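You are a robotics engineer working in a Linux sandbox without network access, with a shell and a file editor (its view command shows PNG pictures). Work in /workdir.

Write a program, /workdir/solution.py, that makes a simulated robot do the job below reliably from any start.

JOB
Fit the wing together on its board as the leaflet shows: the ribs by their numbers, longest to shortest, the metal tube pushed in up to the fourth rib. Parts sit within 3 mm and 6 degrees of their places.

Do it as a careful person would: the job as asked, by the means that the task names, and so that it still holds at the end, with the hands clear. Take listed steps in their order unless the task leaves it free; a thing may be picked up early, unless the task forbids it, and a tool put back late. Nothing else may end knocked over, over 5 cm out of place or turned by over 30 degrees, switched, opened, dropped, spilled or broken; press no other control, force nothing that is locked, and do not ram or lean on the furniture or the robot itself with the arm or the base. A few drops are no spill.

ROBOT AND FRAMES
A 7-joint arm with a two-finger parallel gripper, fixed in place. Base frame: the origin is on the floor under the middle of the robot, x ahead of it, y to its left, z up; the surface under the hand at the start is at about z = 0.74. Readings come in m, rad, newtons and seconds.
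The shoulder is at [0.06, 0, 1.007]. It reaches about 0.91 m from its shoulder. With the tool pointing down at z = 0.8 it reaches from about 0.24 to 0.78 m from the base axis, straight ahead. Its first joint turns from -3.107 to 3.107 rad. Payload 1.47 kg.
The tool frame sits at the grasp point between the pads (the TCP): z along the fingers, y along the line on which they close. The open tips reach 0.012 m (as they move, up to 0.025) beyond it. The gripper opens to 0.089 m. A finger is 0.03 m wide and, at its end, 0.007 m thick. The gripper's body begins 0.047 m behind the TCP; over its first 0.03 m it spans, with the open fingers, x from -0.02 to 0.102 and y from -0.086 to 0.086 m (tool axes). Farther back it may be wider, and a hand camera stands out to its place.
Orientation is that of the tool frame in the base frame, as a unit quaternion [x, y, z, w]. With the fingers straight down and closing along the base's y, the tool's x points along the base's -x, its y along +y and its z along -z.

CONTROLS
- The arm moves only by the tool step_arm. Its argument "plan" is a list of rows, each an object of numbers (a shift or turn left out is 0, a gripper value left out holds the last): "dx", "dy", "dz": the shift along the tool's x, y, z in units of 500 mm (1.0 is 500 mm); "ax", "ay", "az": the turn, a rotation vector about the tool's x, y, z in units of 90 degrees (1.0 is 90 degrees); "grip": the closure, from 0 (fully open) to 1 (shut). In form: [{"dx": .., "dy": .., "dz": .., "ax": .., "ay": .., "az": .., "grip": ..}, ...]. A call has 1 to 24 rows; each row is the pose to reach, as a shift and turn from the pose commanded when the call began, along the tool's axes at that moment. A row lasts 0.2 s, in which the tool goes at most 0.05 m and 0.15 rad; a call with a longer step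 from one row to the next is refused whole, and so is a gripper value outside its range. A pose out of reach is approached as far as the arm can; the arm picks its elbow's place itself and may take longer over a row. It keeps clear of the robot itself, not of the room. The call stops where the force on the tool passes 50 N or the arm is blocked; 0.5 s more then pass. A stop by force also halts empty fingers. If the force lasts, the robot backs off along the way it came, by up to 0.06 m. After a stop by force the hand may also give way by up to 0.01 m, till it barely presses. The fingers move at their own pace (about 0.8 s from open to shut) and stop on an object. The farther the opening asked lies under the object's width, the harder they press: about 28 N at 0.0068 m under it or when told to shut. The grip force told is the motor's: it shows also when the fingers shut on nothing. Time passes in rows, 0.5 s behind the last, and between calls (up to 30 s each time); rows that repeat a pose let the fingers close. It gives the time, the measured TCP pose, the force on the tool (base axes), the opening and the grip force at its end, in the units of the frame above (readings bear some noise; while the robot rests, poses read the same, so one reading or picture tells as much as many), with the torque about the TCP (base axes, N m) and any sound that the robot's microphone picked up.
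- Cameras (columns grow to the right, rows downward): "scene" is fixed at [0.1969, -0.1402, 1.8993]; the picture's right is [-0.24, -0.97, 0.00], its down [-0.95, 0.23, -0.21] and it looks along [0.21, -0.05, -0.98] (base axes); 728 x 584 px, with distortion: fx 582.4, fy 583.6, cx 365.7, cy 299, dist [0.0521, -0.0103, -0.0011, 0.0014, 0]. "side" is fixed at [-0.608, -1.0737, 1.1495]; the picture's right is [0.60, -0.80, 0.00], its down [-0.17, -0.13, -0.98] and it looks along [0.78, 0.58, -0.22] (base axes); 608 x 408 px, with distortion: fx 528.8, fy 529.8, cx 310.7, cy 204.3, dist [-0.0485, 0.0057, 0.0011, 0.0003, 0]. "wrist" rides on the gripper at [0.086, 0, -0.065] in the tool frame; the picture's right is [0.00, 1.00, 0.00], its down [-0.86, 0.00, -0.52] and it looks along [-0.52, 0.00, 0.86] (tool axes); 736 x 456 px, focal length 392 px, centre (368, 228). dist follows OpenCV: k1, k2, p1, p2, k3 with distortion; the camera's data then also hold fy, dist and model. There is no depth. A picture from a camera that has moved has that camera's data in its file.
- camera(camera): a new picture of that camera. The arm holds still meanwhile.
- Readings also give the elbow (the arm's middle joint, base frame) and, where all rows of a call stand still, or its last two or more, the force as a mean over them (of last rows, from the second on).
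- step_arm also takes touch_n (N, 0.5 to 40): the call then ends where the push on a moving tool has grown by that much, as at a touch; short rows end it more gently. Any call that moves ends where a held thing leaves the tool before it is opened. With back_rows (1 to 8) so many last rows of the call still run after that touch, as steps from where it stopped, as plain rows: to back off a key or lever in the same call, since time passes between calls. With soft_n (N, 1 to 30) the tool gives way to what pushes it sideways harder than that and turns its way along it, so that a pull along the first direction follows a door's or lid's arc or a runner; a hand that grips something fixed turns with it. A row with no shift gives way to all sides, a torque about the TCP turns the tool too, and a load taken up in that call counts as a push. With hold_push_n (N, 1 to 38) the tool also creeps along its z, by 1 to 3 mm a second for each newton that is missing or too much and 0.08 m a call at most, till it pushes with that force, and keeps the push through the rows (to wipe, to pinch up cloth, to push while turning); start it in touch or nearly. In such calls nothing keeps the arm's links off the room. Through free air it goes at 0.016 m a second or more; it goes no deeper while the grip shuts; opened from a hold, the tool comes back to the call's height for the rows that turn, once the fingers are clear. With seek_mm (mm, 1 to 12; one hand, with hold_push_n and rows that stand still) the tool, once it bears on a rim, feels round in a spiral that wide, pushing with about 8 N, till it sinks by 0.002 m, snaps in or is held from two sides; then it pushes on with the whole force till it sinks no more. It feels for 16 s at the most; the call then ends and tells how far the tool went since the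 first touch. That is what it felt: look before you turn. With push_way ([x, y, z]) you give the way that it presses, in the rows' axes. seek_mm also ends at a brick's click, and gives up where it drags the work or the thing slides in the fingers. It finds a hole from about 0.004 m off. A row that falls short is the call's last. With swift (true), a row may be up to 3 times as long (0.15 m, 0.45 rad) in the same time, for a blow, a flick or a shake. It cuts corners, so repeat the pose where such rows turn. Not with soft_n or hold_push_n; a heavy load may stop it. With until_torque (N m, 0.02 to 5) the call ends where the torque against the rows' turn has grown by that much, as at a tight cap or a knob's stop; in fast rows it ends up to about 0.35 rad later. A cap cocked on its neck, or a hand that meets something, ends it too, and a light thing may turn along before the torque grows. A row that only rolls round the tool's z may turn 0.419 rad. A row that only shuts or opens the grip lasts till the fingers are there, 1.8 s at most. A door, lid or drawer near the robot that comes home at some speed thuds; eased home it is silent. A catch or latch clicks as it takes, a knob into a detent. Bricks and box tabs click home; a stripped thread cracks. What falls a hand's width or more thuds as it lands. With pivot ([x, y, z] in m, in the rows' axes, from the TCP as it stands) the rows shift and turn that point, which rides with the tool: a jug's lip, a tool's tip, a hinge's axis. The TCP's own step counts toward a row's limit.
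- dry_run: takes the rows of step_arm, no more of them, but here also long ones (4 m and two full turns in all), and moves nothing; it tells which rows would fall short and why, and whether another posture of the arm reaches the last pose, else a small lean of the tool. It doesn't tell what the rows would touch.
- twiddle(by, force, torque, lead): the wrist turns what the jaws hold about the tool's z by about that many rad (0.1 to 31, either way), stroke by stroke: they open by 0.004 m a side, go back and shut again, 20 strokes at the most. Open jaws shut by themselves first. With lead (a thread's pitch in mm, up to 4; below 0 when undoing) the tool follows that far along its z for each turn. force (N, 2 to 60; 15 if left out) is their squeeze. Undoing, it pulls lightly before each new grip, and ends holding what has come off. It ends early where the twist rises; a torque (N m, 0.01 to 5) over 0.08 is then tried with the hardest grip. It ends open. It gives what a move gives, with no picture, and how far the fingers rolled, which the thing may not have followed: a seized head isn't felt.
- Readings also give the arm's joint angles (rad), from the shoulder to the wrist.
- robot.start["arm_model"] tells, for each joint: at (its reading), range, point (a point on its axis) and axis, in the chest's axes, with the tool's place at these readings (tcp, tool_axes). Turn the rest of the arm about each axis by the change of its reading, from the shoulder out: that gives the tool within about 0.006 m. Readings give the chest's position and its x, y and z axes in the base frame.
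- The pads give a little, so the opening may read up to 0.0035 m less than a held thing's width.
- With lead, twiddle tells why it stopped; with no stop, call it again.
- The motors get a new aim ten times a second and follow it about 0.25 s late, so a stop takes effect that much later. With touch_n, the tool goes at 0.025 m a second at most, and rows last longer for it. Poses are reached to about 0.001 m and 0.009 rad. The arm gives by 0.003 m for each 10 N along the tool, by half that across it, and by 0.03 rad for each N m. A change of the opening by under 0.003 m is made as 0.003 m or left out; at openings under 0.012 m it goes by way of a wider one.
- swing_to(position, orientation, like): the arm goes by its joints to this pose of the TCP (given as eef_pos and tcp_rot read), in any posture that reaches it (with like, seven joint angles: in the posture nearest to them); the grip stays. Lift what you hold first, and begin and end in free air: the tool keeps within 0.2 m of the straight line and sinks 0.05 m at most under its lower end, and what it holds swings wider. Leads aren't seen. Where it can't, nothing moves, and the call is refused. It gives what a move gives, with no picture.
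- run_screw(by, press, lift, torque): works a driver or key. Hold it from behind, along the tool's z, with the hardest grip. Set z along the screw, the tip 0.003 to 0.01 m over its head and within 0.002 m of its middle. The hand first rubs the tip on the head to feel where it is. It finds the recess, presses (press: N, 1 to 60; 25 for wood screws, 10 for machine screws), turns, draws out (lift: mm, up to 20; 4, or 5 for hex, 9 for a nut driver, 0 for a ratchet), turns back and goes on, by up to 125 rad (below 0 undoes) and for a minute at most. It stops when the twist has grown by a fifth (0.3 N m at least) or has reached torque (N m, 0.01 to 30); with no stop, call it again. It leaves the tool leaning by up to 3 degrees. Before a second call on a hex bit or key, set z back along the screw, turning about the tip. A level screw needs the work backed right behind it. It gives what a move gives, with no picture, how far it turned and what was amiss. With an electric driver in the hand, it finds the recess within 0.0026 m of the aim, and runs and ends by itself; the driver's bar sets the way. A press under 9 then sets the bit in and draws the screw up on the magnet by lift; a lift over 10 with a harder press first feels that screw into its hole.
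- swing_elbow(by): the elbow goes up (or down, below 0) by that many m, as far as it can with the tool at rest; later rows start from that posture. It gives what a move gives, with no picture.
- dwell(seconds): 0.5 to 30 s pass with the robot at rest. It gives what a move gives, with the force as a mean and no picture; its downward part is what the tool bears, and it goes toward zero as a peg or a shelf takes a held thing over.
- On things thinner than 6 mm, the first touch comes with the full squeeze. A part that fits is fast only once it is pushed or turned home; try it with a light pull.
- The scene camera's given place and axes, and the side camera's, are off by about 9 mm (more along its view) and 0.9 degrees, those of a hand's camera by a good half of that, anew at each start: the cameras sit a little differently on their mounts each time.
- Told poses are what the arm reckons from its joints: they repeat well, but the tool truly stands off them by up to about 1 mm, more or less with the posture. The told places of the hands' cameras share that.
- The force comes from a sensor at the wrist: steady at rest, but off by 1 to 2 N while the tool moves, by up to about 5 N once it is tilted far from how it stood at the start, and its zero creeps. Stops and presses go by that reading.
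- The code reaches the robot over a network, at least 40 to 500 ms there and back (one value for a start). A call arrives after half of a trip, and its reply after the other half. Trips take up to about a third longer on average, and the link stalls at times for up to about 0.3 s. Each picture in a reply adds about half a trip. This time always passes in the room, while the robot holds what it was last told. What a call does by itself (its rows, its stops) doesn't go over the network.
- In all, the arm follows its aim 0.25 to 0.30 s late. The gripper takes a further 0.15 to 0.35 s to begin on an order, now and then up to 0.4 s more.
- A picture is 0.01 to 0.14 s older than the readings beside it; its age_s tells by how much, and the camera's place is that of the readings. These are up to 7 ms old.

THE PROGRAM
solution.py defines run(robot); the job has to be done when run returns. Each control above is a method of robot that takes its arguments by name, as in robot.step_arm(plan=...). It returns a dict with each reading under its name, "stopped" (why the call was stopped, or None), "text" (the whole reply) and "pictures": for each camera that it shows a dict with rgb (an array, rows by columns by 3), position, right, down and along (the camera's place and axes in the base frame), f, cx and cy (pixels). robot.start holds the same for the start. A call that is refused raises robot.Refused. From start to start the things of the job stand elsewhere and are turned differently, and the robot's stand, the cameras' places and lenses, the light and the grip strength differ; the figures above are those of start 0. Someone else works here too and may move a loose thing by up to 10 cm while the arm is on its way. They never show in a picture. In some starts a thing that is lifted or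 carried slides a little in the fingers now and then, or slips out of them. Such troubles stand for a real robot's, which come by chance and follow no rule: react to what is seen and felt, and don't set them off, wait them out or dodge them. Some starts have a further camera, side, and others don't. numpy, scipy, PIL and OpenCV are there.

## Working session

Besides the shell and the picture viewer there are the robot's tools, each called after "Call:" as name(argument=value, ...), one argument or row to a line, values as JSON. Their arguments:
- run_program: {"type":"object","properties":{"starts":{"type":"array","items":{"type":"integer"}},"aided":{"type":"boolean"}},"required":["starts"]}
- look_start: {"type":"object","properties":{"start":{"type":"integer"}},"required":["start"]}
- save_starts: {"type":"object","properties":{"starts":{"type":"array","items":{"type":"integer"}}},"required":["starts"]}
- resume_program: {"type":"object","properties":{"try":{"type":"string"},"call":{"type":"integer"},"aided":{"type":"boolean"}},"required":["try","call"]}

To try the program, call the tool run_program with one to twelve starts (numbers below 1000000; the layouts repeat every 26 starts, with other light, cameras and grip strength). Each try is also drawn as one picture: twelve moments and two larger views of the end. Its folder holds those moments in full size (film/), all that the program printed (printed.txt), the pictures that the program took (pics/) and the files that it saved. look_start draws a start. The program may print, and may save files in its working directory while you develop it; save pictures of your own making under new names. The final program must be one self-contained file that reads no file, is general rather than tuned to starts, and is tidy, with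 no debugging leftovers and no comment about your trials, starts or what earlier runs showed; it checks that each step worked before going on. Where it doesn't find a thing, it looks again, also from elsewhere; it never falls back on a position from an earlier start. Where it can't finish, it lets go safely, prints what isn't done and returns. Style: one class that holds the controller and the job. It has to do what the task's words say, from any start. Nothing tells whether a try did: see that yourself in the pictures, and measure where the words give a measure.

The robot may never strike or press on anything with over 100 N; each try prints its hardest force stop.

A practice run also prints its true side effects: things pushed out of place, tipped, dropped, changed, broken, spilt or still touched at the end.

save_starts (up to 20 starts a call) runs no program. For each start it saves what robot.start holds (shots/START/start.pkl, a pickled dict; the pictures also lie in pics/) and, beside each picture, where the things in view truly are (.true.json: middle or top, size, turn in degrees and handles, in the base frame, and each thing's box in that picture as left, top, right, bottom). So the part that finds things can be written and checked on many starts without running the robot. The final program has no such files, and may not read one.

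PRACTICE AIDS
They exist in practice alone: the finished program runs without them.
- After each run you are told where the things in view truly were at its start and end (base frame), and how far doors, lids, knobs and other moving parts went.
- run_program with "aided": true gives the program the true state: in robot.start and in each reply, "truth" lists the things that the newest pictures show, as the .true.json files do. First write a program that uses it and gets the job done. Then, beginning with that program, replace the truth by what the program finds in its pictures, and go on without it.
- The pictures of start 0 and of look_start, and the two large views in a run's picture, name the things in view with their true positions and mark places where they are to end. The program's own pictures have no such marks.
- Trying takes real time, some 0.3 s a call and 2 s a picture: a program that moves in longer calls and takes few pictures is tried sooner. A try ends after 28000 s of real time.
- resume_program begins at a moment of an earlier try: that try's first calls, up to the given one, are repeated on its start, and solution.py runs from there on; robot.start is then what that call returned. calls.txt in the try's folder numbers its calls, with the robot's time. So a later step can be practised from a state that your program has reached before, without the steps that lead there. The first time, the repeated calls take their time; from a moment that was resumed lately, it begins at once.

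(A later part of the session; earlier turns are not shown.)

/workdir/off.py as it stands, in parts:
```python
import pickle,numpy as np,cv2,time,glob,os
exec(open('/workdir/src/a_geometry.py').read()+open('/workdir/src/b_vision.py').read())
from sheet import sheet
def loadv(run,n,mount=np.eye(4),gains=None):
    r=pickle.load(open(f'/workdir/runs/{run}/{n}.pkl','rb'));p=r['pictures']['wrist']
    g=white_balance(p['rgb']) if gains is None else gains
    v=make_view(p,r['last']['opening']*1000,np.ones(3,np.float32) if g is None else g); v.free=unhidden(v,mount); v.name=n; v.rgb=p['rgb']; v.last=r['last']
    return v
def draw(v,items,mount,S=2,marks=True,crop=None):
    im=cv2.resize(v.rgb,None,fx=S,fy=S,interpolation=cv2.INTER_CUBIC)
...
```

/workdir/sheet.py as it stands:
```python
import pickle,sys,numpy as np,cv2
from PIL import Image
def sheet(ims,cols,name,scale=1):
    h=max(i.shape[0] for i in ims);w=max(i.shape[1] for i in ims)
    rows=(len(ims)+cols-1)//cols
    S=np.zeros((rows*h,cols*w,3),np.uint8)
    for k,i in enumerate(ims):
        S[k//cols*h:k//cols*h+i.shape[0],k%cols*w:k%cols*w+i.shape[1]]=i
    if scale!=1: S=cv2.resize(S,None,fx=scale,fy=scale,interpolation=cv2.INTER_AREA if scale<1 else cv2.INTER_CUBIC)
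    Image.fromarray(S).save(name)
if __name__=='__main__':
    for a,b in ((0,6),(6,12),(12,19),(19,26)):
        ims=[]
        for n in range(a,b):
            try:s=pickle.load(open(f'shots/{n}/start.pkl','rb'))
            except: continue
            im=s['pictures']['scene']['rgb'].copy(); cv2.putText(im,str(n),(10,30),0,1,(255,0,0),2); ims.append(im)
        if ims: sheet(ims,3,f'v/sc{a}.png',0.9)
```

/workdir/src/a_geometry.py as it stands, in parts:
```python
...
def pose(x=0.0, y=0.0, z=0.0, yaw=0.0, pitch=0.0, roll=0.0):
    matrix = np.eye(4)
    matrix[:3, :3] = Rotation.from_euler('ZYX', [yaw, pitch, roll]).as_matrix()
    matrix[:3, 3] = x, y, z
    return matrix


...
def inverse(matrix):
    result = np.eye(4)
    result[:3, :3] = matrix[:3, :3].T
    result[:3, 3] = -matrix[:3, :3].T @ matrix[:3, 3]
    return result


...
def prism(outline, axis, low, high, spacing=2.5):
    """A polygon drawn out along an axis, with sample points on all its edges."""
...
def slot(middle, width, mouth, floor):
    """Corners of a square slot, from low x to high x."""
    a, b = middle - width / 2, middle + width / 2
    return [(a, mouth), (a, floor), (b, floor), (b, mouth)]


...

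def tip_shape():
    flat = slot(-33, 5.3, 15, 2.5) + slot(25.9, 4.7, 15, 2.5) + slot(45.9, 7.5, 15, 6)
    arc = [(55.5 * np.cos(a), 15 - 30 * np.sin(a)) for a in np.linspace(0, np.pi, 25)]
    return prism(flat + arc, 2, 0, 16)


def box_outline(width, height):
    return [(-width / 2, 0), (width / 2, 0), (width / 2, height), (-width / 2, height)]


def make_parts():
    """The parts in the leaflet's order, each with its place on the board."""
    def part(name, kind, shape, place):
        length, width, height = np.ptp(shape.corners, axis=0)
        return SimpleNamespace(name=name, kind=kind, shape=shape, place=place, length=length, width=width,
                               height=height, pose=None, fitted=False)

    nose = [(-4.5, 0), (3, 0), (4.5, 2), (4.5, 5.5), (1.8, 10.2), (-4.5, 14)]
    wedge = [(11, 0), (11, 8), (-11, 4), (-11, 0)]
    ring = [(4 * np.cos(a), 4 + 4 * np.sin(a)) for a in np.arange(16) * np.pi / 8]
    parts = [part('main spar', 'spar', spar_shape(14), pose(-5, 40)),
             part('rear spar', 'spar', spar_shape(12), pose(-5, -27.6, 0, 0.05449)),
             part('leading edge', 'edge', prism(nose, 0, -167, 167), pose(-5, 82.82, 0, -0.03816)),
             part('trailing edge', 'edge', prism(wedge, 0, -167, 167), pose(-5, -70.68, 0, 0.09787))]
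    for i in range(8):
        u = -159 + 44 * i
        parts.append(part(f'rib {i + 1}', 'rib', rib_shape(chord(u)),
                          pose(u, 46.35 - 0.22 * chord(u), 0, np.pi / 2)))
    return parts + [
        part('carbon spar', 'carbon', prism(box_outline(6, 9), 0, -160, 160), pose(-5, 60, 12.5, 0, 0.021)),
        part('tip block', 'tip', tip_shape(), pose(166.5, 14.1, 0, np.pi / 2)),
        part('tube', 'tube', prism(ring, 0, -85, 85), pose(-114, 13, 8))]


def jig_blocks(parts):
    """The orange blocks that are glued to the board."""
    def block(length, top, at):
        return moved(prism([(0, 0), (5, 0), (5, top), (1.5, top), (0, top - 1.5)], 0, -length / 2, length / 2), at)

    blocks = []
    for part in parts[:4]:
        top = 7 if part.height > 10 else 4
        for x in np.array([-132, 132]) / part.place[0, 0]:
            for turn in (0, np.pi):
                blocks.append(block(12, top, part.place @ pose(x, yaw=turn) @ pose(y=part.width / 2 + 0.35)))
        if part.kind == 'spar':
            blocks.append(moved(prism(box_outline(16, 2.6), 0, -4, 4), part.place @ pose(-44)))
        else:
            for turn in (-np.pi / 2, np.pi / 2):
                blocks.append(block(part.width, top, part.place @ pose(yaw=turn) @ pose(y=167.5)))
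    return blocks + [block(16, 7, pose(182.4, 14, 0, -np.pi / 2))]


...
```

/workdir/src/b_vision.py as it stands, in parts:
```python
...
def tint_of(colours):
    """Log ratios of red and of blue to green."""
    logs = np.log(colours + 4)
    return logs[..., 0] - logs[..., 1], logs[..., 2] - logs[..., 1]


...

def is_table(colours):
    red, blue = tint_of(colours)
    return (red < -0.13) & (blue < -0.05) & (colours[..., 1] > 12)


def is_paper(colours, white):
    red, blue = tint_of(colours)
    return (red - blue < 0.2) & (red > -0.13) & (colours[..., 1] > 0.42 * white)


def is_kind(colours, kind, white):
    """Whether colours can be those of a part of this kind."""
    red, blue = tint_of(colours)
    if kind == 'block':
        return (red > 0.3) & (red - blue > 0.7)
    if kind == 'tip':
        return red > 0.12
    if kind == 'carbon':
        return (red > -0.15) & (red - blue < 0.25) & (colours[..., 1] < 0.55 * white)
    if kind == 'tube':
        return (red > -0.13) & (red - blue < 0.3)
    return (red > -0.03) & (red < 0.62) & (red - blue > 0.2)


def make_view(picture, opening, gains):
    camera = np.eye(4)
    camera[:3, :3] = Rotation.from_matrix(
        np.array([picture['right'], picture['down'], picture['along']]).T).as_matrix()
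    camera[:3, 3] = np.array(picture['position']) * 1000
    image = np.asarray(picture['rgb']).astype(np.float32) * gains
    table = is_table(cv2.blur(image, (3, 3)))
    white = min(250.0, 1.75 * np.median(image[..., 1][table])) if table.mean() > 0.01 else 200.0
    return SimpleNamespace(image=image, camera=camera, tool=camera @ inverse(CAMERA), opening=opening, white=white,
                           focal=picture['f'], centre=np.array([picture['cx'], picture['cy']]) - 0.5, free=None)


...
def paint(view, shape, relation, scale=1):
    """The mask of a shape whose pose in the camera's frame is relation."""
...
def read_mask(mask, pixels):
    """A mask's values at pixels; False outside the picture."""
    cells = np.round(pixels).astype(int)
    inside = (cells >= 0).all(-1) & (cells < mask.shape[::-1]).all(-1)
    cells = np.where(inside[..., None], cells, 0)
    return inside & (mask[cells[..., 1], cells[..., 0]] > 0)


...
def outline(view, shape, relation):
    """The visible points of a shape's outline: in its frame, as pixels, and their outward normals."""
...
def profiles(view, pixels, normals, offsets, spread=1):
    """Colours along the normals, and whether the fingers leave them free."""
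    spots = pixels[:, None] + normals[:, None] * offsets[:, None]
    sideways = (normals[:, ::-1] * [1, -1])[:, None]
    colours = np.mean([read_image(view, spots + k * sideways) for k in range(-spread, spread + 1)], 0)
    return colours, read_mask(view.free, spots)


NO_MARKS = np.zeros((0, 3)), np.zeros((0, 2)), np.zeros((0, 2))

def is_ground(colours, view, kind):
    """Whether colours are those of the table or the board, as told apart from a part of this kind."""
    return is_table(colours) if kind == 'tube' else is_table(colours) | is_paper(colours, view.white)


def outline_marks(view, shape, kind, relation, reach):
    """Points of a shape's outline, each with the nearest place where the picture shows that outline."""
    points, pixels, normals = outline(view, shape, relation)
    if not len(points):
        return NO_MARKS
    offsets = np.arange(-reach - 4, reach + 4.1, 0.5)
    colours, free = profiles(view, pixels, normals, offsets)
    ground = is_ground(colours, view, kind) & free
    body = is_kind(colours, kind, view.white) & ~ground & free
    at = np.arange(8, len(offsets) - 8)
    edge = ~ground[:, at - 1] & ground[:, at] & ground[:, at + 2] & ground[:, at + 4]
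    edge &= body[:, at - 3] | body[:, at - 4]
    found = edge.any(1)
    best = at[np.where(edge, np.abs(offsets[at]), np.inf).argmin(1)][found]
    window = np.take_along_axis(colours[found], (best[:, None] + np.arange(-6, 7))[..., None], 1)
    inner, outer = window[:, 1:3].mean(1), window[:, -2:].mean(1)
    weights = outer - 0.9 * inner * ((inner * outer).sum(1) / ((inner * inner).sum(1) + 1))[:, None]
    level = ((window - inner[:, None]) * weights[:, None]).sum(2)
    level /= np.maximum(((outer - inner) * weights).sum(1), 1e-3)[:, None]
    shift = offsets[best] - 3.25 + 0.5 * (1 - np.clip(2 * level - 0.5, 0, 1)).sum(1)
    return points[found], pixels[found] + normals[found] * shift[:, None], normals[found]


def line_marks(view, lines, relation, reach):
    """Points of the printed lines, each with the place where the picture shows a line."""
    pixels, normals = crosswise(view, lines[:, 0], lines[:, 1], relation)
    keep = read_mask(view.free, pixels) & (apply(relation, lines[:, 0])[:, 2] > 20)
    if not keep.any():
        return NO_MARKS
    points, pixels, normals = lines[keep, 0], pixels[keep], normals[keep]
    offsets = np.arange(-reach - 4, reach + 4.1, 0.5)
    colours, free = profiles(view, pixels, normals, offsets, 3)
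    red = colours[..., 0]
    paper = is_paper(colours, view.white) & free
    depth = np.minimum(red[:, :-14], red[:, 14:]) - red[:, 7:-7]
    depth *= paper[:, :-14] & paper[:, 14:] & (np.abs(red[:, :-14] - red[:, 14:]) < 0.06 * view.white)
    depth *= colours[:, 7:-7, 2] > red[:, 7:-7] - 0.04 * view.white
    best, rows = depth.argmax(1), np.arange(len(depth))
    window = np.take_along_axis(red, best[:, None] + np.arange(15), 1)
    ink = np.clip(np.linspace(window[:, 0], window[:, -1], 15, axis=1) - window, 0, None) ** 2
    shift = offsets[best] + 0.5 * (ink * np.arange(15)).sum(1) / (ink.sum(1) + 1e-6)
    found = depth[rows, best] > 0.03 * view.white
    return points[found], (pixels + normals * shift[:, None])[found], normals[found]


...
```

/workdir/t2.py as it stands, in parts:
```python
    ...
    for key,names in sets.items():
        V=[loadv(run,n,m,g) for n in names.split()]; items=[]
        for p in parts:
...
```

View /workdir/v/x.png

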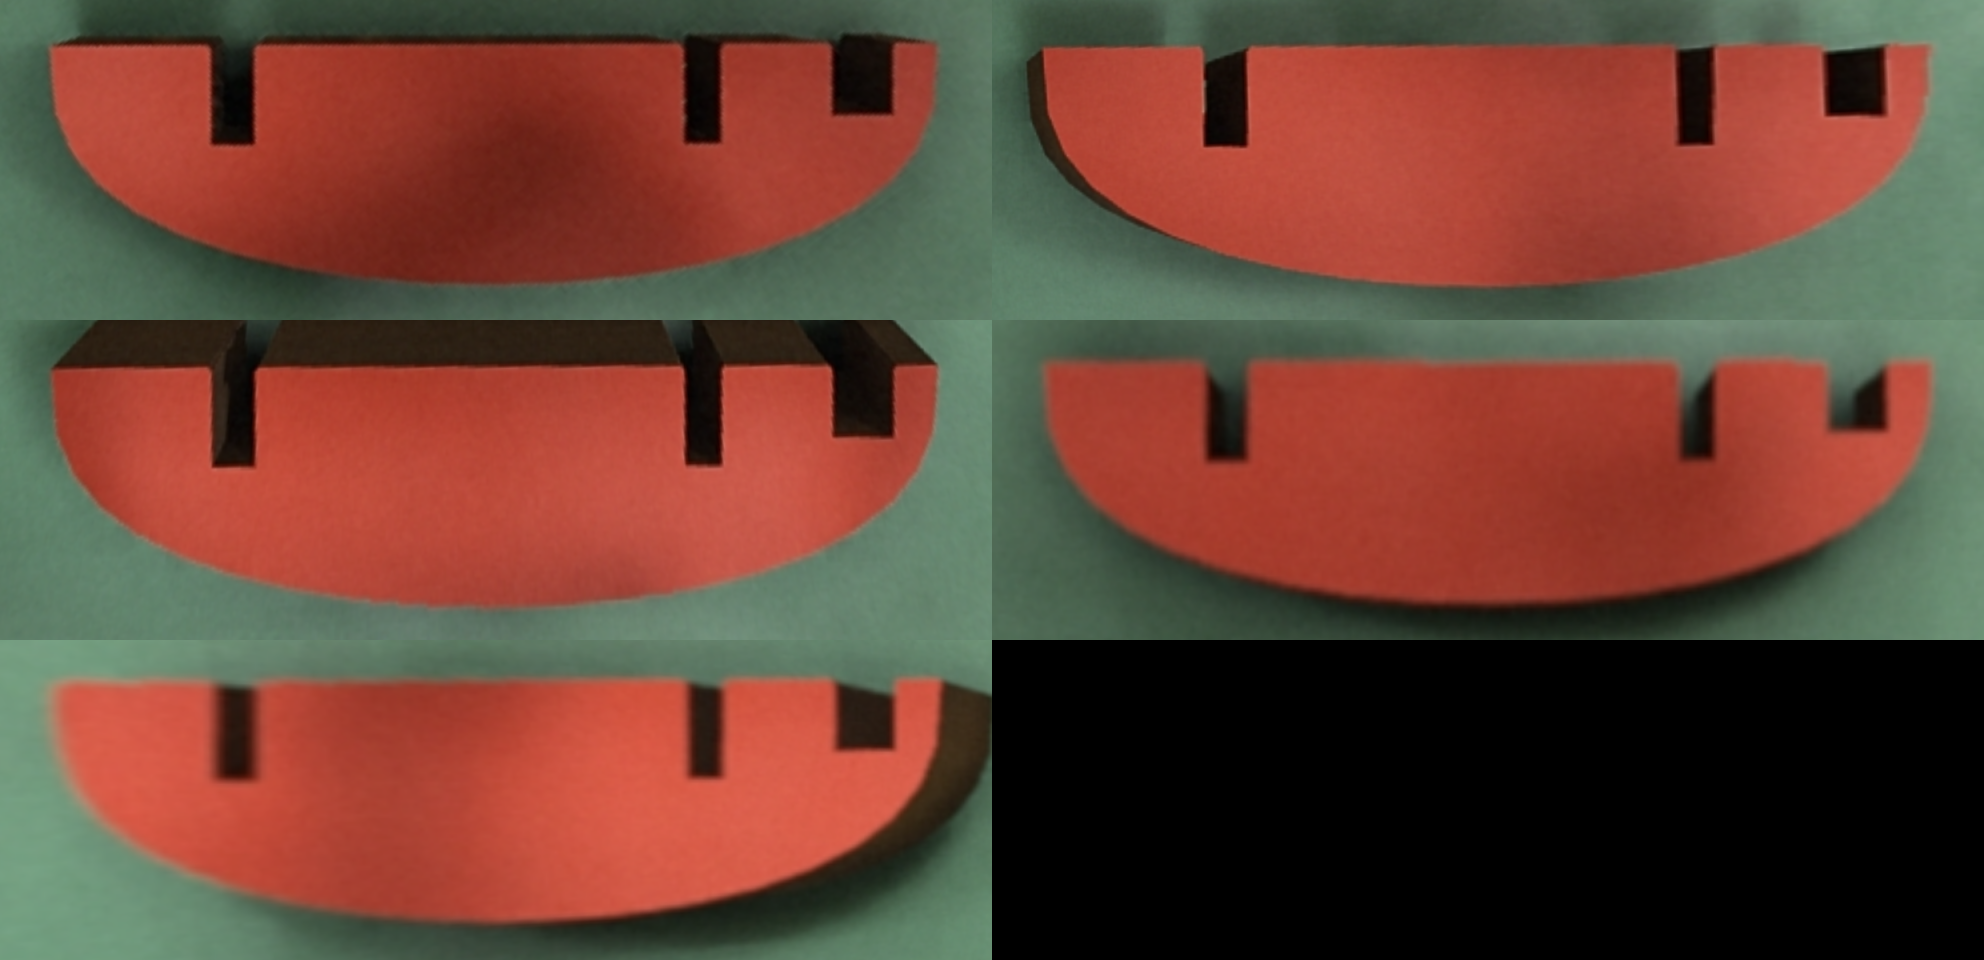

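```bash
cd /workdir && python - <<'E'
s=open('src/a_geometry.py').read()
a=s.index('def tip_shape'); b=s.index('def box_outline')
s=s[:a]+'''def tip_shape(low=0.0):
    flat = slot(-32.6, 5.4, 15, 2.5) + slot(26.1, 4.6, 15, 2.5) + slot(46.1, 7.5, 15, 6)
    arc = [(55.25, 15), (55.1, 9), (54, 4.4), (52, 0.6), (48, -3.5), (44, -6.25), (40, -8.3), (30, -11.6),
           (20, -13.55), (10, -14.65)]
    return prism(flat + arc + [(0, -15)] + [(-x, y) for x, y in arc[::-1]], 2, low, 16)


'''+s[b:]
s=s.replace("part('tip block', 'tip', tip_shape(), pose(166.5, 14.1, 0, np.pi / 2))","part('tip block', 'tip', tip_shape(), pose(166.7, 13.9, 0, np.pi / 2), tip_shape(15.99))")
s=s.replace("def part(name, kind, shape, place):","def part(name, kind, shape, place, face=None):").replace("kind=kind, shape=shape, place=place, length=length, width=width,\n                               height=height,","kind=kind, body=shape, shape=face or shape, place=place, length=length,\n                               width=width, height=height,")
s=s.replace("top = 7 if part.height > 10 else 4","top = 7 if part.height > 10 else 4.5")
open('src/a_geometry.py','w').write(s)
s=open('src/b_vision.py').read()
a=s.index('def is_table'); b=s.index('def make_view')
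s=s[:a]+'''def is_table(colours):
    red, blue = tint_of(colours)
    return (red < -0.1) & (blue < -0.05) & (colours[..., 1] > 12)


def is_paper(colours, white):
    red, blue = tint_of(colours)
    return (red - blue < 0.19) & (red > -0.13) & (colours[..., 1] > 0.35 * white)


def is_kind(colours, kind, white):
    """Whether colours can be those of a part of this kind."""
    red, blue = tint_of(colours)
    if kind == 'block':
        return (red > 0.3) & (red - blue > 0.7)
    if kind == 'tip':
        return (red > 0.5) & (blue > -0.4) & (colours[..., 0] > 0.25 * white)
    if kind == 'carbon':
        return (red > -0.1) & (red - blue < 0.2) & (colours[..., 1] < 0.55 * white)
    if kind == 'tube':
        return (red > -0.1) & (red - blue < 0.2)
    if kind == 'edge':
        return (red > -0.04) & (red < 0.3) & (red - blue > 0.12) & (colours[..., 1] > 0.2 * white)
    return (red > 0.02) & (red < 0.62) & (red - blue > 0.25)


'''+s[b:]
s=s.replace("free=None)","free=None,\n                           board=None)")
a=s.index('def is_ground'); b=s.index('def line_marks')
s=s[:a]+'''def outline_marks(view, shape, kind, relation, reach):
    """Points of a shape's outline, each with the nearest place where the picture shows that outline."""
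    points, pixels, normals = outline(view, shape, relation)
    if not len(points):
        return NO_MARKS
    offsets = np.arange(-reach - 4, reach + 4.1, 0.5)
    colours, free = profiles(view, pixels, normals, offsets)
    red, green, blue = colours.transpose(2, 0, 1)
    body = is_kind(colours, kind, view.white) & free
    if kind == 'tip':
        grounds = [(~body & (red - green < 0.12 * view.white), red - green)]
    else:
        paper = is_paper(colours, view.white) & read_mask(view.board, pixels)[:, None]
        grounds = [(is_table(colours), red - green), (paper, -green if kind in ('carbon', 'tube') else red - blue)]
    at = np.arange(8, len(offsets) - 8)
    edge = np.zeros((len(points), len(at)), bool)
    for ground, signal in grounds:
        fall = np.roll(signal, 2, 1) - np.roll(signal, -2, 1)
        ground = ground & free
        edge |= ((fall[:, at] >= fall[:, at - 1]) & (fall[:, at] > fall[:, at + 1]) & (fall[:, at] > 0.02 * view.white)
                 & (ground[:, at + 4] | ground[:, at + 6]) & (body[:, at - 2] | body[:, at - 4]) & free[:, at - 4])
    found = edge.any(1)
    best = at[np.where(edge, np.abs(offsets[at]), np.inf).argmin(1)][found]
    window = np.take_along_axis(colours[found], (best[:, None] + np.arange(-5, 6))[..., None], 1)
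    inner, outer = window[:, :2].mean(1), window[:, -2:].mean(1)
    weights = outer - 0.9 * inner * ((inner * outer).sum(1) / ((inner * inner).sum(1) + 1))[:, None]
    level = ((window - inner[:, None]) * weights[:, None]).sum(2)
    level /= np.maximum(((outer - inner) * weights).sum(1), 1e-3)[:, None]
    shift = offsets[best] - 2.75 + 0.5 * (1 - np.clip(2 * level - 0.5, 0, 1)).sum(1)
    return points[found], pixels[found] + normals[found] * shift[:, None], normals[found]


'''+s[b:]
open('src/b_vision.py','w').write(s)
s=open('off.py').read()
s=s.replace("gains=None):","gains=None,B=None):").replace("    return v\n","    v.board=np.ones(v.free.shape,bool) if B is None else paint(v,prism(box_outline(235,.1),0,-210,210),inverse(v.camera@mount)@B)\n    return v\n")
open('off.py','w').write(s)
s=open('t2.py').read().replace("loadv(run,n,m,g)","loadv(run,n,m,g,B)");open('t2.py','w').write(s)
E
python t1.py | egrep "start"; python t2.py
```

```text
007_start0 blocks [  0.55  -3.23  -1.78  -0.9   -1.91 -13.26  -0.71   0.28   0.97   0.27] 5338 0.6
007_start0 both [  0.54  -3.43  -1.61  -1.53  -1.86 -13.37  -0.69   0.27   0.76   0.31] 12478 1.1
007_start0 lines [  0.48  -3.55  -1.5   -1.89  -1.69 -13.41  -0.68   0.26   0.63   0.37] 7158 0.5
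006_start11 blocks [  2.36  -4.11 -14.78   6.31  -5.37   6.7    0.6    0.51   0.69  -0.8 ] 4540 0.5
006_start11 both [  2.39  -4.2  -14.73   6.13  -5.45   6.99   0.63   0.45   0.45  -0.92] 11474 0.9
006_start11 lines [  2.37  -4.24 -14.73   6.05  -5.41   7.13   0.63   0.43   0.38  -1.03] 6896 0.5
main spar [ -0.1   1.2   0.6 -16.1  -0.9   5.6] 783  | 0.17 0.17 1 (193) | -0.25 -0.21 1 (193) | 0.36 0.17 1 (203) | -0.32 -0.15 1 (78) | 0.84 -0.23 1 (60) | 0.03 0.29 2 (76)
rear spar [-0.5  0.9 -0.3 15.8 -1.1 -3.3] 705  | 0.23 0.79 -3 (214) | -0.04 -0.63 6 (288) | 0.03 0.00 -0 (215) | -1.59 -1.76 5 (42) | -1.63 -1.75 8 (20) | 0.00 0.00 0 (0)
leading edge [ -1.1   1.6   0.3 150.   -0.1   6.3] 558  | 0.00 0.60 -1 (102) | 0.73 -0.50 -1 (96) | -0.38 0.25 -0 (113) | 0.00 -0.21 2 (107) | 1.20 0.04 1 (82) | -0.19 0.30 2 (78)
trailing edge [  2.    1.4   3.8 -16.5   6.6   1.5] 260  | -3.13 1.78 12 (61) | 0.01 -0.50 12 (51) | -0.15 0.36 -13 (61) | 0.00 -0.46 4 (56) | 0.08 -0.17 0 (54) | 1.17 0.37 4 (69)
carbon spar [ 0.7  0.8  0.6 30.5 -0.6  6.6] 610  | 0.75 0.17 -1 (150) | -0.85 -0.46 1 (163) | 0.01 0.31 0 (181) | -0.00 -0.25 -2 (42) | 0.00 0.40 -5 (40) | 0.05 0.25 2 (57)
tube [ 0.1  1.4  3.7  1.5  3.2 -3.5] 93  | -1.19 2.12 13 (29) | 0.11 -0.73 0 (10) | 1.90 2.56 17 (33) | 0.12 -0.37 9 (19) | 0.00 0.00 0 (0) | 1.20 -0.03 1 (3)
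rib 1 [ -0.3   0.1   0.7 -38.7   2.3  -1.3] 202  | 0.14 -0.00 -1 (79) | -0.04 0.01 1 (69) | 0.06 -0.32 -4 (21) | -0.35 0.13 1 (30)
rib 2 [-0.1  1.3  0.6 16.9  2.8  2.9] 245  | -0.13 0.07 0 (82) | 0.18 -0.00 0 (77) | -0.10 -0.00 1 (23) | -0.07 -0.06 -2 (63)
rib 3 [  0.3   0.2   0.9 -13.8   2.3   0.8] 246  | 0.03 0.16 -4 (74) | 0.17 0.02 -1 (96) | -0.24 -0.21 1 (15) | -0.12 0.04 0 (68)
rib 4 [-0.4  0.3  0.1 28.2  5.5  1.6] 175  | 0.09 -0.04 -3 (51) | 0.03 -0.02 1 (91) | -0.13 -0.01 -1 (21) | -0.24 0.08 -0 (6)
rib 5 [  0.1   0.8   0.9 -12.5  -1.5   3.2] 152  | -0.72 -0.09 -2 (49) | 0.32 -0.10 -2 (46) | 0.08 -0.01 -1 (15) | -0.03 -0.05 -1 (44)
rib 6 [-0.4  0.3  0.8 -7.6  2.2  0.7] 148  | -0.02 -0.04 0 (49) | 0.16 -0.01 -0 (49) | -0.39 -0.48 1 (10) | -0.14 0.02 0 (43)
rib 7 [ 0.3  1.3  0.9 13.7  2.7 -0.6] 100  | 0.07 0.06 -0 (42) | 0.01 -0.00 1 (40) | -0.32 -0.03 0 (6) | -0.04 0.38 -5 (12)
rib 8 [-0.4  1.1  0.9 12.7  3.8  2.1] 86  | 0.21 0.41 8 (33) | 0.07 -0.02 -0 (33) | 0.00 0.00 0 (0) | -0.13 0.02 -1 (29)
tip block [ -0.4  -1.1   0.5 -30.1  -6.4   5.3] 503  | -0.00 0.22 -2 (127) | -0.07 -0.12 -2 (157) | 0.20 -0.02 2 (152) | -1.27 0.08 -10 (85)
main spar [-0.5 -0.6  0.4  4.6  2.1  3.7] 763  | 0.64 0.02 1 (226) | 1.37 0.44 1 (199) | 0.05 -0.18 -1 (168) | 0.10 -0.39 2 (129) | -0.45 -0.36 2 (86)
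rear spar [ -0.8  -0.9   0.5 -22.1   0.3   4. ] 887  | 0.64 0.06 0 (224) | 0.78 0.27 -1 (190) | 0.01 -0.13 -1 (192) | -0.18 -0.14 1 (145) | -0.21 -0.17 0 (146)
leading edge [  0.7   1.6   0.6 332.   -0.4   2.8] 465  | 2.10 0.44 -3 (101) | 1.93 0.44 5 (88) | -0.16 0.35 1 (98) | -0.89 -0.91 4 (85) | 0.00 0.19 -2 (110)
trailing edge [  2.7   2.    5.6 -44.2  19.3  -6.6] 238  | 0.06 0.87 9 (97) | 0.20 1.17 7 (65) | -1.48 -0.88 -1 (19) | 0.52 0.94 6 (54) | 0.00 -0.79 3 (34)
carbon spar [ 0.8 -0.2  0.6 24.2 -2.3  3.1] 584  | -0.35 0.10 -2 (180) | -0.01 -0.03 -1 (177) | 0.09 0.18 2 (95) | -0.49 -0.34 0 (84) | 0.00 -0.12 3 (42)
tube [ 0.7  2.6  4.   0.3 15.4  2.6] 92  | 1.04 0.31 -1 (30) | 0.60 -0.22 -8 (21) | -2.90 0.92 18 (23) | -0.25 -3.08 -10 (4) | 0.17 -1.16 1 (12)
rib 1 [ 0.8 -0.6  0.7  3.7  1.9 -4.7] 235  | -0.17 0.27 -0 (68) | 0.10 -0.10 -0 (67) | 0.06 -0.01 1 (84) | -0.22 0.14 2 (20)
rib 2 [ 1.   0.3  0.4 29.6  2.5 -3.4] 237  | 0.01 0.16 1 (71) | 0.08 -0.06 -1 (73) | -0.06 -0.03 -0 (74) | -0.16 -0.61 -4 (23)
rib 3 [  0.5  -1.1   0.5 -50.9   1.8  -9.9] 170  | -0.09 2.83 -39 (81) | 0.30 0.01 -2 (88) | -0.04 -0.20 -1 (34) | -0.28 0.25 -2 (18)
rib 4 [ 0.4 -0.3  0.5 23.7 -1.9 -1.9] 274  | -0.04 0.27 -1 (35) | 0.23 -0.07 2 (72) | -0.08 -0.02 -1 (146) | -0.30 0.27 2 (23)
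rib 5 [ 0.4 -0.5  0.7 -9.  -3.4 -3.4] 178  | 0.07 0.32 0 (54) | 0.27 -0.18 -2 (50) | 0.07 -0.00 1 (68) | -0.03 -0.36 -5 (9)
rib 6 [ 0.4 -1.1  1.1  1.7 -3.7 -5.7] 159  | 0.04 0.12 -1 (46) | 0.17 -0.20 -2 (45) | 0.04 0.01 1 (56) | -0.45 -0.24 -2 (14)
rib 7 [ 0.8 -0.8  0.7  0.6 -1.8 -5.2] 132  | -0.00 0.25 1 (38) | 0.02 -0.05 0 (37) | -0.01 -0.04 -1 (42) | -0.32 -0.04 -0 (17)
rib 8 [ 0.5 -0.1  1.3 11.7 -3.4 -3. ] 84  | -0.05 0.39 6 (32) | 0.08 -0.29 -5 (30) | -0.06 0.11 1 (34) | -0.49 0.07 0 (8)
tip block [ 0.1  0.5 -0.4 67.2  2.5  4. ] 383  | -0.17 0.06 -6 (93) | -0.03 0.22 1 (139) | 1.07 0.09 4 (92) | -0.02 -0.14 3 (90)
```

View /workdir/v/x11.png

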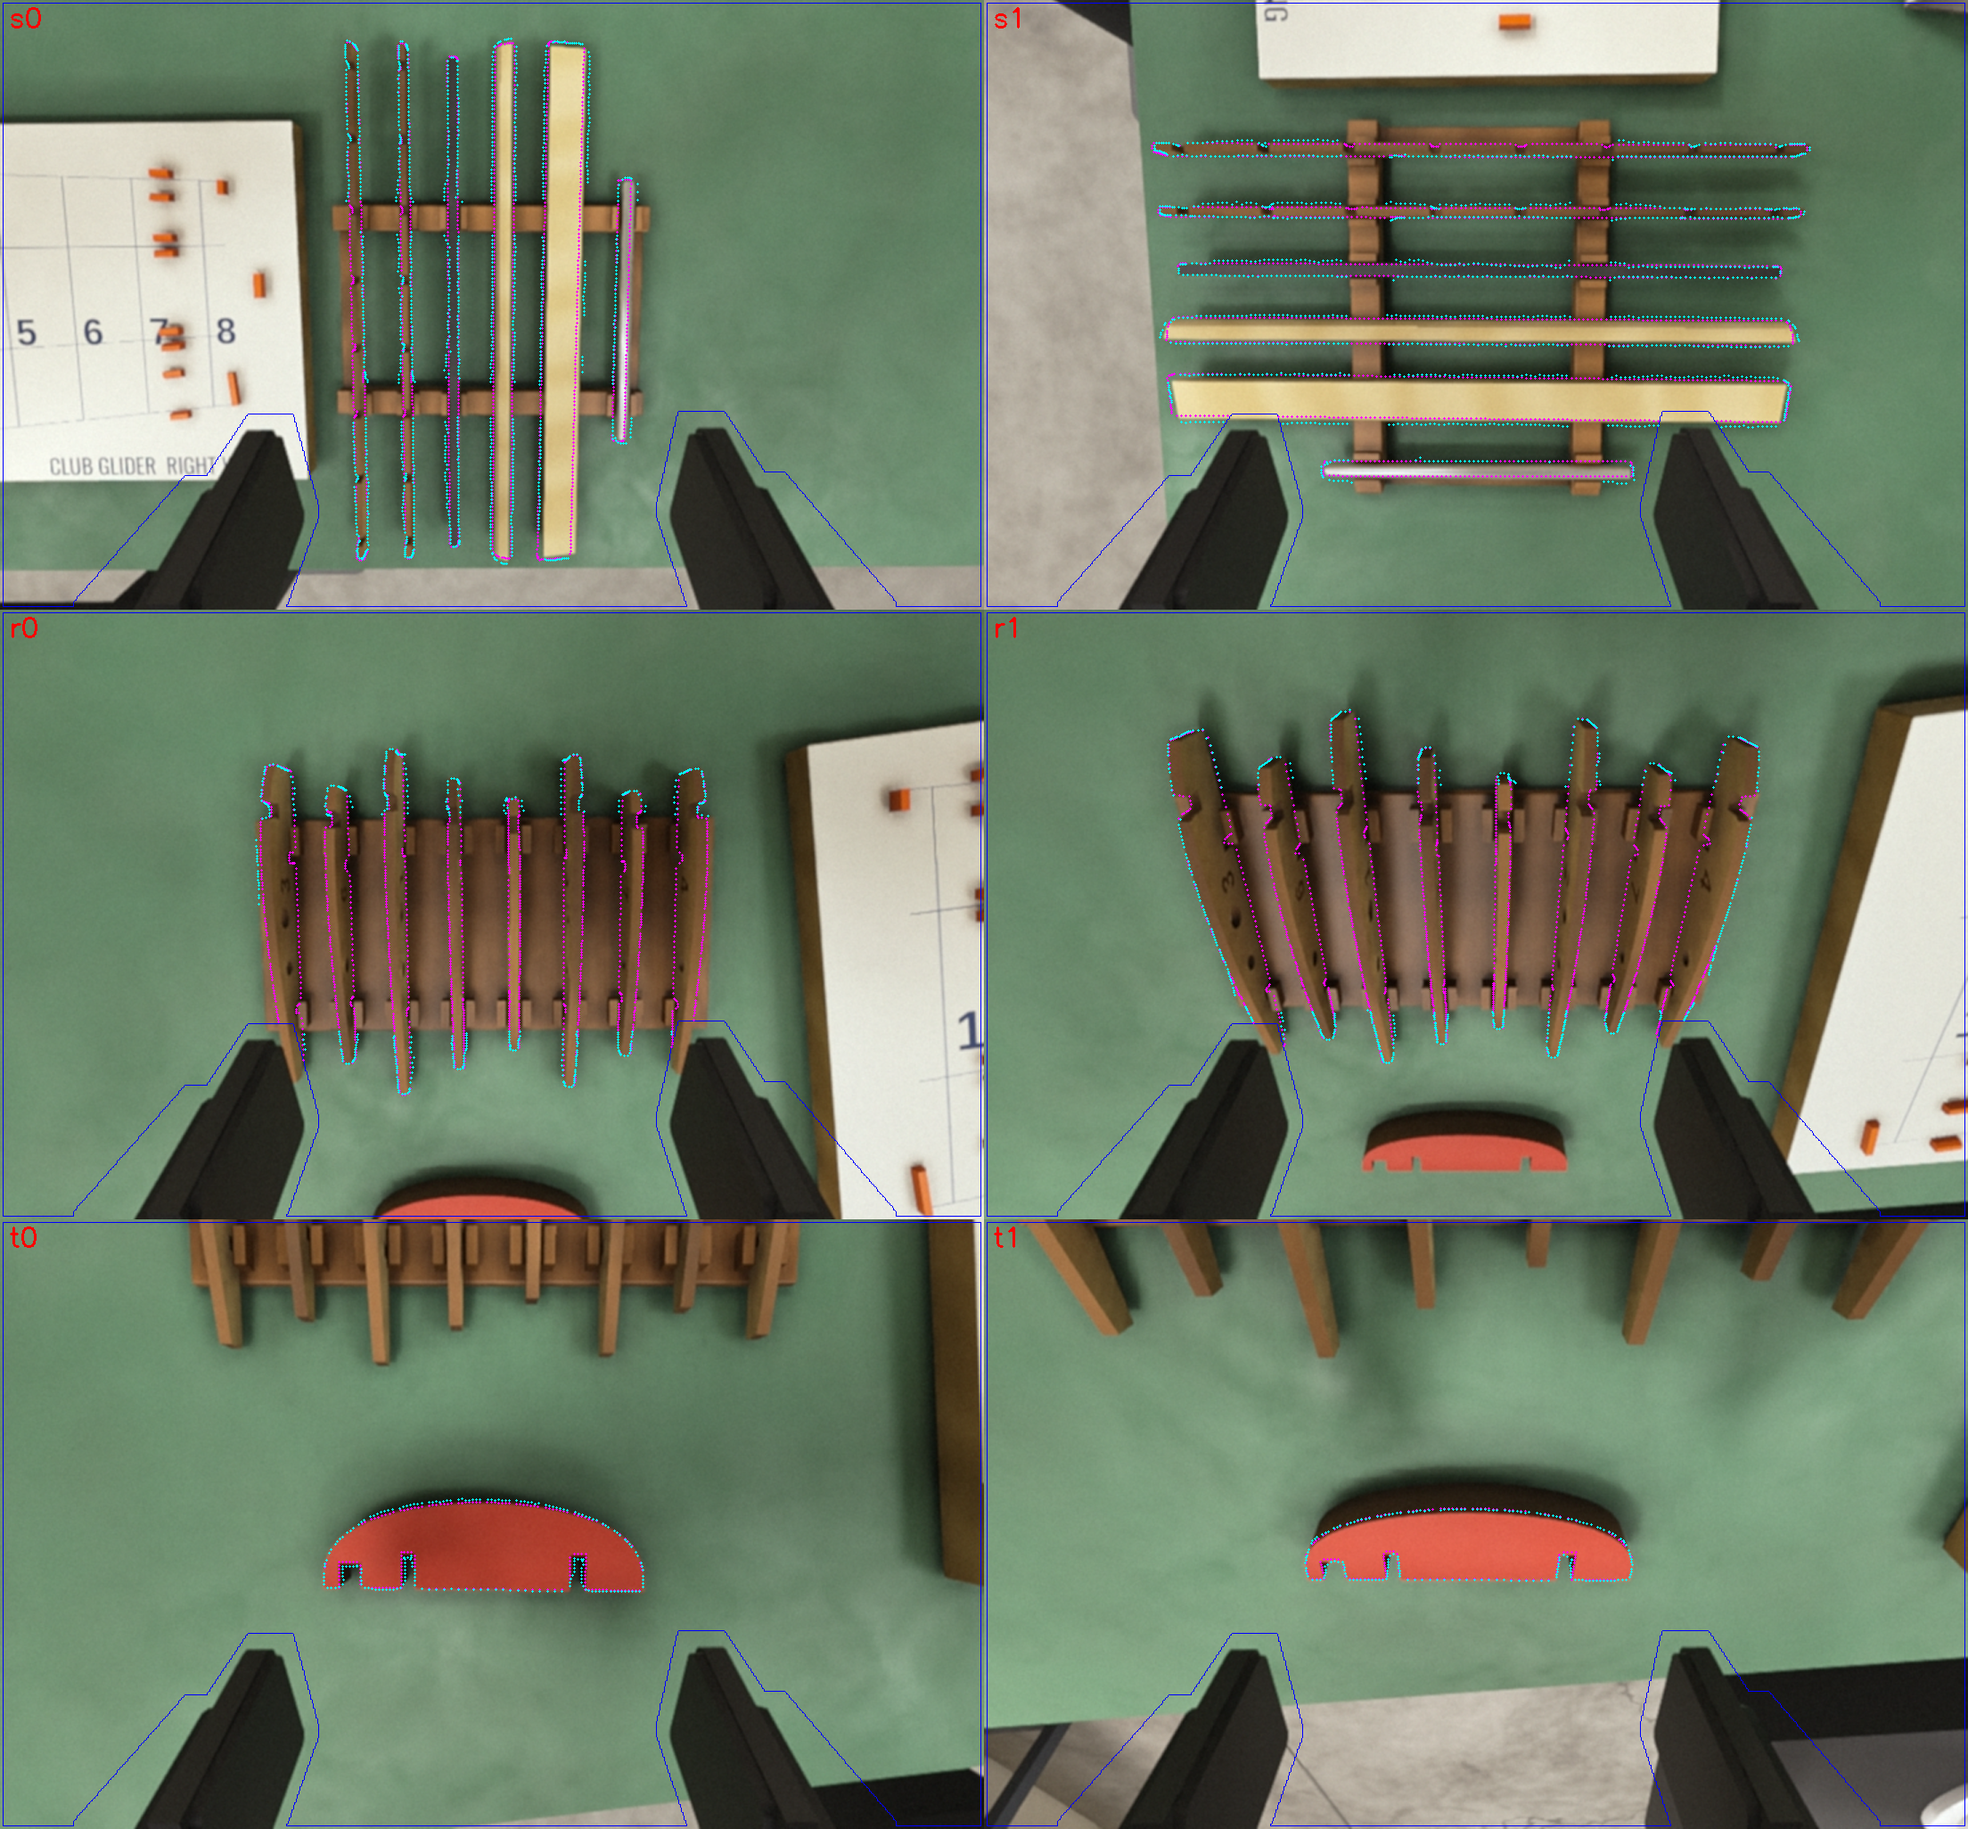

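```bash
cd /workdir && python - <<'E'
s=open('src/b_vision.py').read()
a=s.index('def outline_marks'); b=s.index('def line_marks')
s=s[:a]+'''def contrast(inner, outer):
    """Weights that tell two lights apart, mainly by tint, as shading changes their brightness."""
    change, mean = outer - inner, outer + inner
    share = (change * mean).sum(-1, keepdims=True) / ((mean * mean).sum(-1, keepdims=True) + 1e-12)
    weights = change - 0.96 * share * mean
    return weights, np.maximum((weights * change).sum(-1), 1e-12)


def outline_marks(view, shape, kind, relation, reach):
    """Points of a shape's outline, each with the nearest place where the picture shows that outline."""
    points, pixels, normals = outline(view, shape, relation)
    if not len(points):
        return NO_MARKS
    offsets = np.arange(-reach - 4, reach + 4.1, 0.5)
    colours, free = profiles(view, pixels, normals, offsets)
    body = is_kind(colours, kind, view.white) & free
    if kind == 'tip':
        ground = ~body & (colours[..., 0] - colours[..., 1] < 0.15 * view.white)
    else:
        ground = is_table(colours) | is_paper(colours, view.white) & read_mask(view.board, pixels)[:, None]
    ground &= free & ~body
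    light = (colours / 255) ** 2.2
    at = np.arange(8, len(offsets) - 8)
    steep = contrast(np.roll(light, 2, 1), np.roll(light, -2, 1))[1]
    edge = (steep[:, at] >= steep[:, at - 1]) & (steep[:, at] > steep[:, at + 1])
    edge &= steep[:, at] > 0.12 * contrast(light[:, at - 6], light[:, at + 6])[1]
    edge &= (ground[:, at + 4] | ground[:, at + 7]) & (body[:, at - 3] | body[:, at - 6]) & ~ground[:, at - 3]
    found = edge.any(1)
    best = at[np.where(edge, np.abs(offsets[at]), np.inf).argmin(1)][found]
    window = np.take_along_axis(light[found], (best[:, None] + np.arange(-5, 6))[..., None], 1)
    inner, outer = window[:, :2].mean(1), window[:, -2:].mean(1)
    weights, total = contrast(inner, outer)
    level = ((window - inner[:, None]) * weights[:, None]).sum(2) / total[:, None]
    shift = offsets[best] - 2.75 + 0.5 * (1 - np.clip(2 * level - 0.5, 0, 1)).sum(1)
    return points[found], pixels[found] + normals[found] * shift[:, None], normals[found]


'''+s[b:]
open('src/b_vision.py','w').write(s)
E
python t1.py | egrep "start"; python t2.py
```

```text
007_start0 blocks [  0.59  -3.4   -1.57  -1.28  -2.   -13.03  -0.7    0.25   0.74   0.2 ] 5394 0.7
007_start0 both [  0.55  -3.49  -1.54  -1.66  -1.9  -13.28  -0.69   0.26   0.68   0.3 ] 12507 1.2
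007_start0 lines [  0.48  -3.55  -1.5   -1.89  -1.69 -13.41  -0.68   0.26   0.63   0.37] 7158 0.5
006_start11 blocks [  2.42  -4.16 -14.69   6.22  -5.48   6.9    0.59   0.39   0.51  -0.79] 5007 0.6
006_start11 both [  2.4   -4.2  -14.73   6.13  -5.47   7.01   0.62   0.42   0.44  -0.9 ] 11895 1.0
006_start11 lines [  2.37  -4.24 -14.73   6.05  -5.41   7.13   0.63   0.43   0.38  -1.03] 6896 0.4
main spar [-0.1  1.4  0.6 -1.5 -1.   5.4] 811  | 0.16 0.19 2 (197) | -0.24 -0.24 1 (196) | 0.57 0.20 1 (218) | -0.26 -0.14 1 (84) | 0.89 -0.26 2 (62) | 0.07 0.15 1 (76)
rear spar [-0.8  1.3  0.2  6.5  0.7 -4.4] 724  | -0.31 1.34 -3 (214) | -0.18 0.05 2 (285) | 0.11 0.01 -0 (218) | -0.57 -0.97 2 (43) | -1.26 -0.76 8 (18) | 0.00 0.00 0 (0)
leading edge [ 0.2  0.3  0.4 -7.5 -0.7  5.7] 814  | -0.00 0.23 1 (113) | -0.09 -0.31 1 (113) | 0.51 0.26 1 (237) | 0.00 -0.21 1 (143) | -0.19 -0.14 1 (114) | 0.22 0.20 1 (100)
trailing edge [ 0.4  0.2  0.2 18.3 -1.1  5.7] 741  | 0.43 0.37 2 (85) | 0.08 -0.64 3 (65) | 0.39 0.17 1 (249) | 0.00 -0.20 1 (148) | -0.01 -0.03 2 (116) | -0.09 0.27 1 (106)
carbon spar [  0.8   1.4   0.6 125.3   0.6   5.1] 622  | 0.61 0.38 -0 (123) | -0.80 -0.50 -0 (133) | -0.04 -0.03 2 (229) | 0.00 -0.35 3 (38) | -0.01 -0.39 3 (26) | 0.01 0.18 1 (81)
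tube [ 0.4  0.3  0.8  1.  -6.4  5.6] 198  | 0.34 0.41 6 (58) | -0.44 -0.23 -1 (59) | -0.01 0.02 3 (44) | -0.89 -0.16 3 (26) | -0.00 -0.90 -1 (5) | 0.54 0.10 1 (15)
rib 1 [-0.2  0.7  0.9  5.8 -0.5  1.6] 222  | 0.04 0.02 -0 (92) | -0.13 0.03 -0 (75) | 0.03 0.05 3 (25) | -0.32 0.06 -0 (32)
rib 2 [-0.1  1.   0.6 -4.4  2.6  1.1] 254  | -0.05 0.07 0 (85) | 0.02 -0.06 0 (82) | -0.14 -0.06 -1 (23) | -0.10 0.19 -0 (64)
rib 3 [ 0.2  0.3  1.  -2.4  0.5  1.7] 277  | 0.11 0.19 -4 (81) | 0.20 0.03 -1 (101) | -0.02 -0.25 -0 (18) | -0.15 0.04 0 (79)
rib 4 [-0.4  0.3  0.4 17.   2.9  1.2] 186  | 0.23 -0.07 -3 (64) | 0.02 -0.03 2 (97) | -0.13 0.05 -0 (21) | -0.25 0.34 -2 (7)
rib 5 [0.2 0.9 0.8 9.  1.8 1.1] 186  | 0.24 0.03 -0 (67) | -0.01 0.01 0 (59) | -0.13 0.02 2 (15) | -0.13 0.15 1 (45)
rib 6 [-0.4  0.5  0.8  2.9  3.3  2. ] 166  | 0.12 -0.04 0 (57) | 0.08 0.03 0 (50) | -0.18 -0.17 1 (9) | -0.15 0.05 -1 (53)
rib 7 [ 0.3  1.5  1.3 -1.6  0.2  1.7] 103  | 0.05 0.03 0 (45) | 0.01 -0.02 -0 (43) | -0.54 0.03 0 (6) | -0.11 0.81 -6 (13)
rib 8 [-0.6  0.8  0.7 -7.   0.7  0.7] 107  | 0.20 -0.22 -4 (36) | 0.14 0.03 1 (39) | 0.00 0.00 0 (0) | 0.01 0.28 2 (32)
tip block [-0.3 -0.7  0.8  0.6  0.5  3.6] 737  | -0.05 0.15 -0 (205) | -0.00 -0.06 1 (206) | 0.06 -0.10 -1 (204) | -0.03 0.07 0 (129)
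main spar [-0.5 -0.7  0.4 -5.1  1.8  3.4] 846  | 0.86 -0.03 1 (234) | 1.08 0.41 1 (234) | -0.05 -0.17 -1 (189) | 0.67 -0.32 2 (138) | -0.25 -0.37 2 (86)
rear spar [-0.9 -0.8  0.3 -5.2  0.9  3.7] 1079  | 0.84 0.10 1 (272) | 0.90 0.34 1 (284) | 0.03 -0.20 -1 (213) | 1.00 -0.22 1 (176) | -0.07 -0.28 1 (159)
leading edge [  0.3  -0.9   0.5 -17.5  -1.2   3.7] 931  | -0.22 -0.20 -0 (235) | 0.12 0.24 0 (252) | -0.07 -0.41 -3 (108) | 0.04 -0.10 1 (177) | 0.00 -0.16 0 (182)
trailing edge [ 0.7 -0.8  0.4  8.7 -0.7  4.4] 868  | -0.14 -0.19 -0 (271) | 0.23 0.40 -1 (134) | -0.08 -0.10 -0 (106) | 0.02 0.01 0 (162) | -0.00 -0.03 0 (190)
carbon spar [ 0.7 -0.6  0.1 12.6  1.2  3.2] 683  | 0.04 0.01 1 (221) | 0.09 0.28 0 (229) | -0.03 -0.45 -4 (91) | 0.00 -0.21 2 (79) | 0.00 -0.35 1 (64)
tube [ -0.   -1.9   0.7  -0.2 -10.3  18.6] 150  | -0.34 -0.09 3 (63) | -0.08 -0.21 12 (34) | 0.31 -0.44 -11 (46) | 0.51 1.19 1 (5) | -0.49 0.61 -21 (26)
rib 1 [ 0.9 -0.6  0.8  6.   0.4 -4.9] 298  | 0.16 0.19 -1 (88) | 0.12 -0.07 0 (83) | -0.09 -0.02 0 (95) | -0.00 0.11 2 (33)
rib 2 [ 1.  -0.   0.7 -3.9  0.3 -5.3] 276  | 0.02 0.10 -0 (84) | 0.07 -0.09 0 (79) | -0.06 0.04 -0 (83) | -0.20 0.12 1 (31)
rib 3 [ 0.5 -0.3  1.   1.6  2.1 -4.6] 226  | 0.04 2.76 -42 (90) | 0.10 -0.01 -0 (94) | -0.06 -0.01 -0 (58) | -0.11 0.07 1 (26)
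rib 4 [ 0.5 -0.5  0.6 10.1 -0.1 -4.9] 294  | 0.12 0.16 1 (41) | 0.10 -0.11 2 (77) | -0.12 0.04 0 (146) | -0.23 0.01 -0 (30)
rib 5 [ 0.6 -0.4  0.8  4.4  0.1 -5. ] 214  | 0.10 0.19 -1 (66) | 0.25 -0.13 -1 (57) | -0.03 -0.01 1 (69) | -0.22 0.12 3 (26)
rib 6 [ 0.3 -1.   0.8  4.3  2.4 -4.9] 183  | 0.17 0.12 -0 (55) | 0.05 -0.08 1 (48) | -0.10 -0.01 0 (61) | -0.32 0.05 1 (22)
rib 7 [ 0.9 -0.7  0.7 -1.6  0.7 -5.3] 145  | 0.05 0.12 0 (43) | -0.07 -0.16 -1 (40) | -0.07 0.16 1 (47) | -0.45 0.02 0 (18)
rib 8 [ 0.3 -0.3  0.7 -3.3  1.5 -5. ] 131  | -0.02 0.04 -1 (38) | 0.03 -0.06 1 (36) | 0.02 0.08 0 (44) | -0.37 -0.06 -1 (13)
tip block [0.1 0.  0.4 9.7 0.  3.9] 758  | -0.05 -0.08 -2 (204) | 0.01 0.19 1 (195) | 0.09 0.07 -0 (203) | -0.13 -0.23 2 (156)
```

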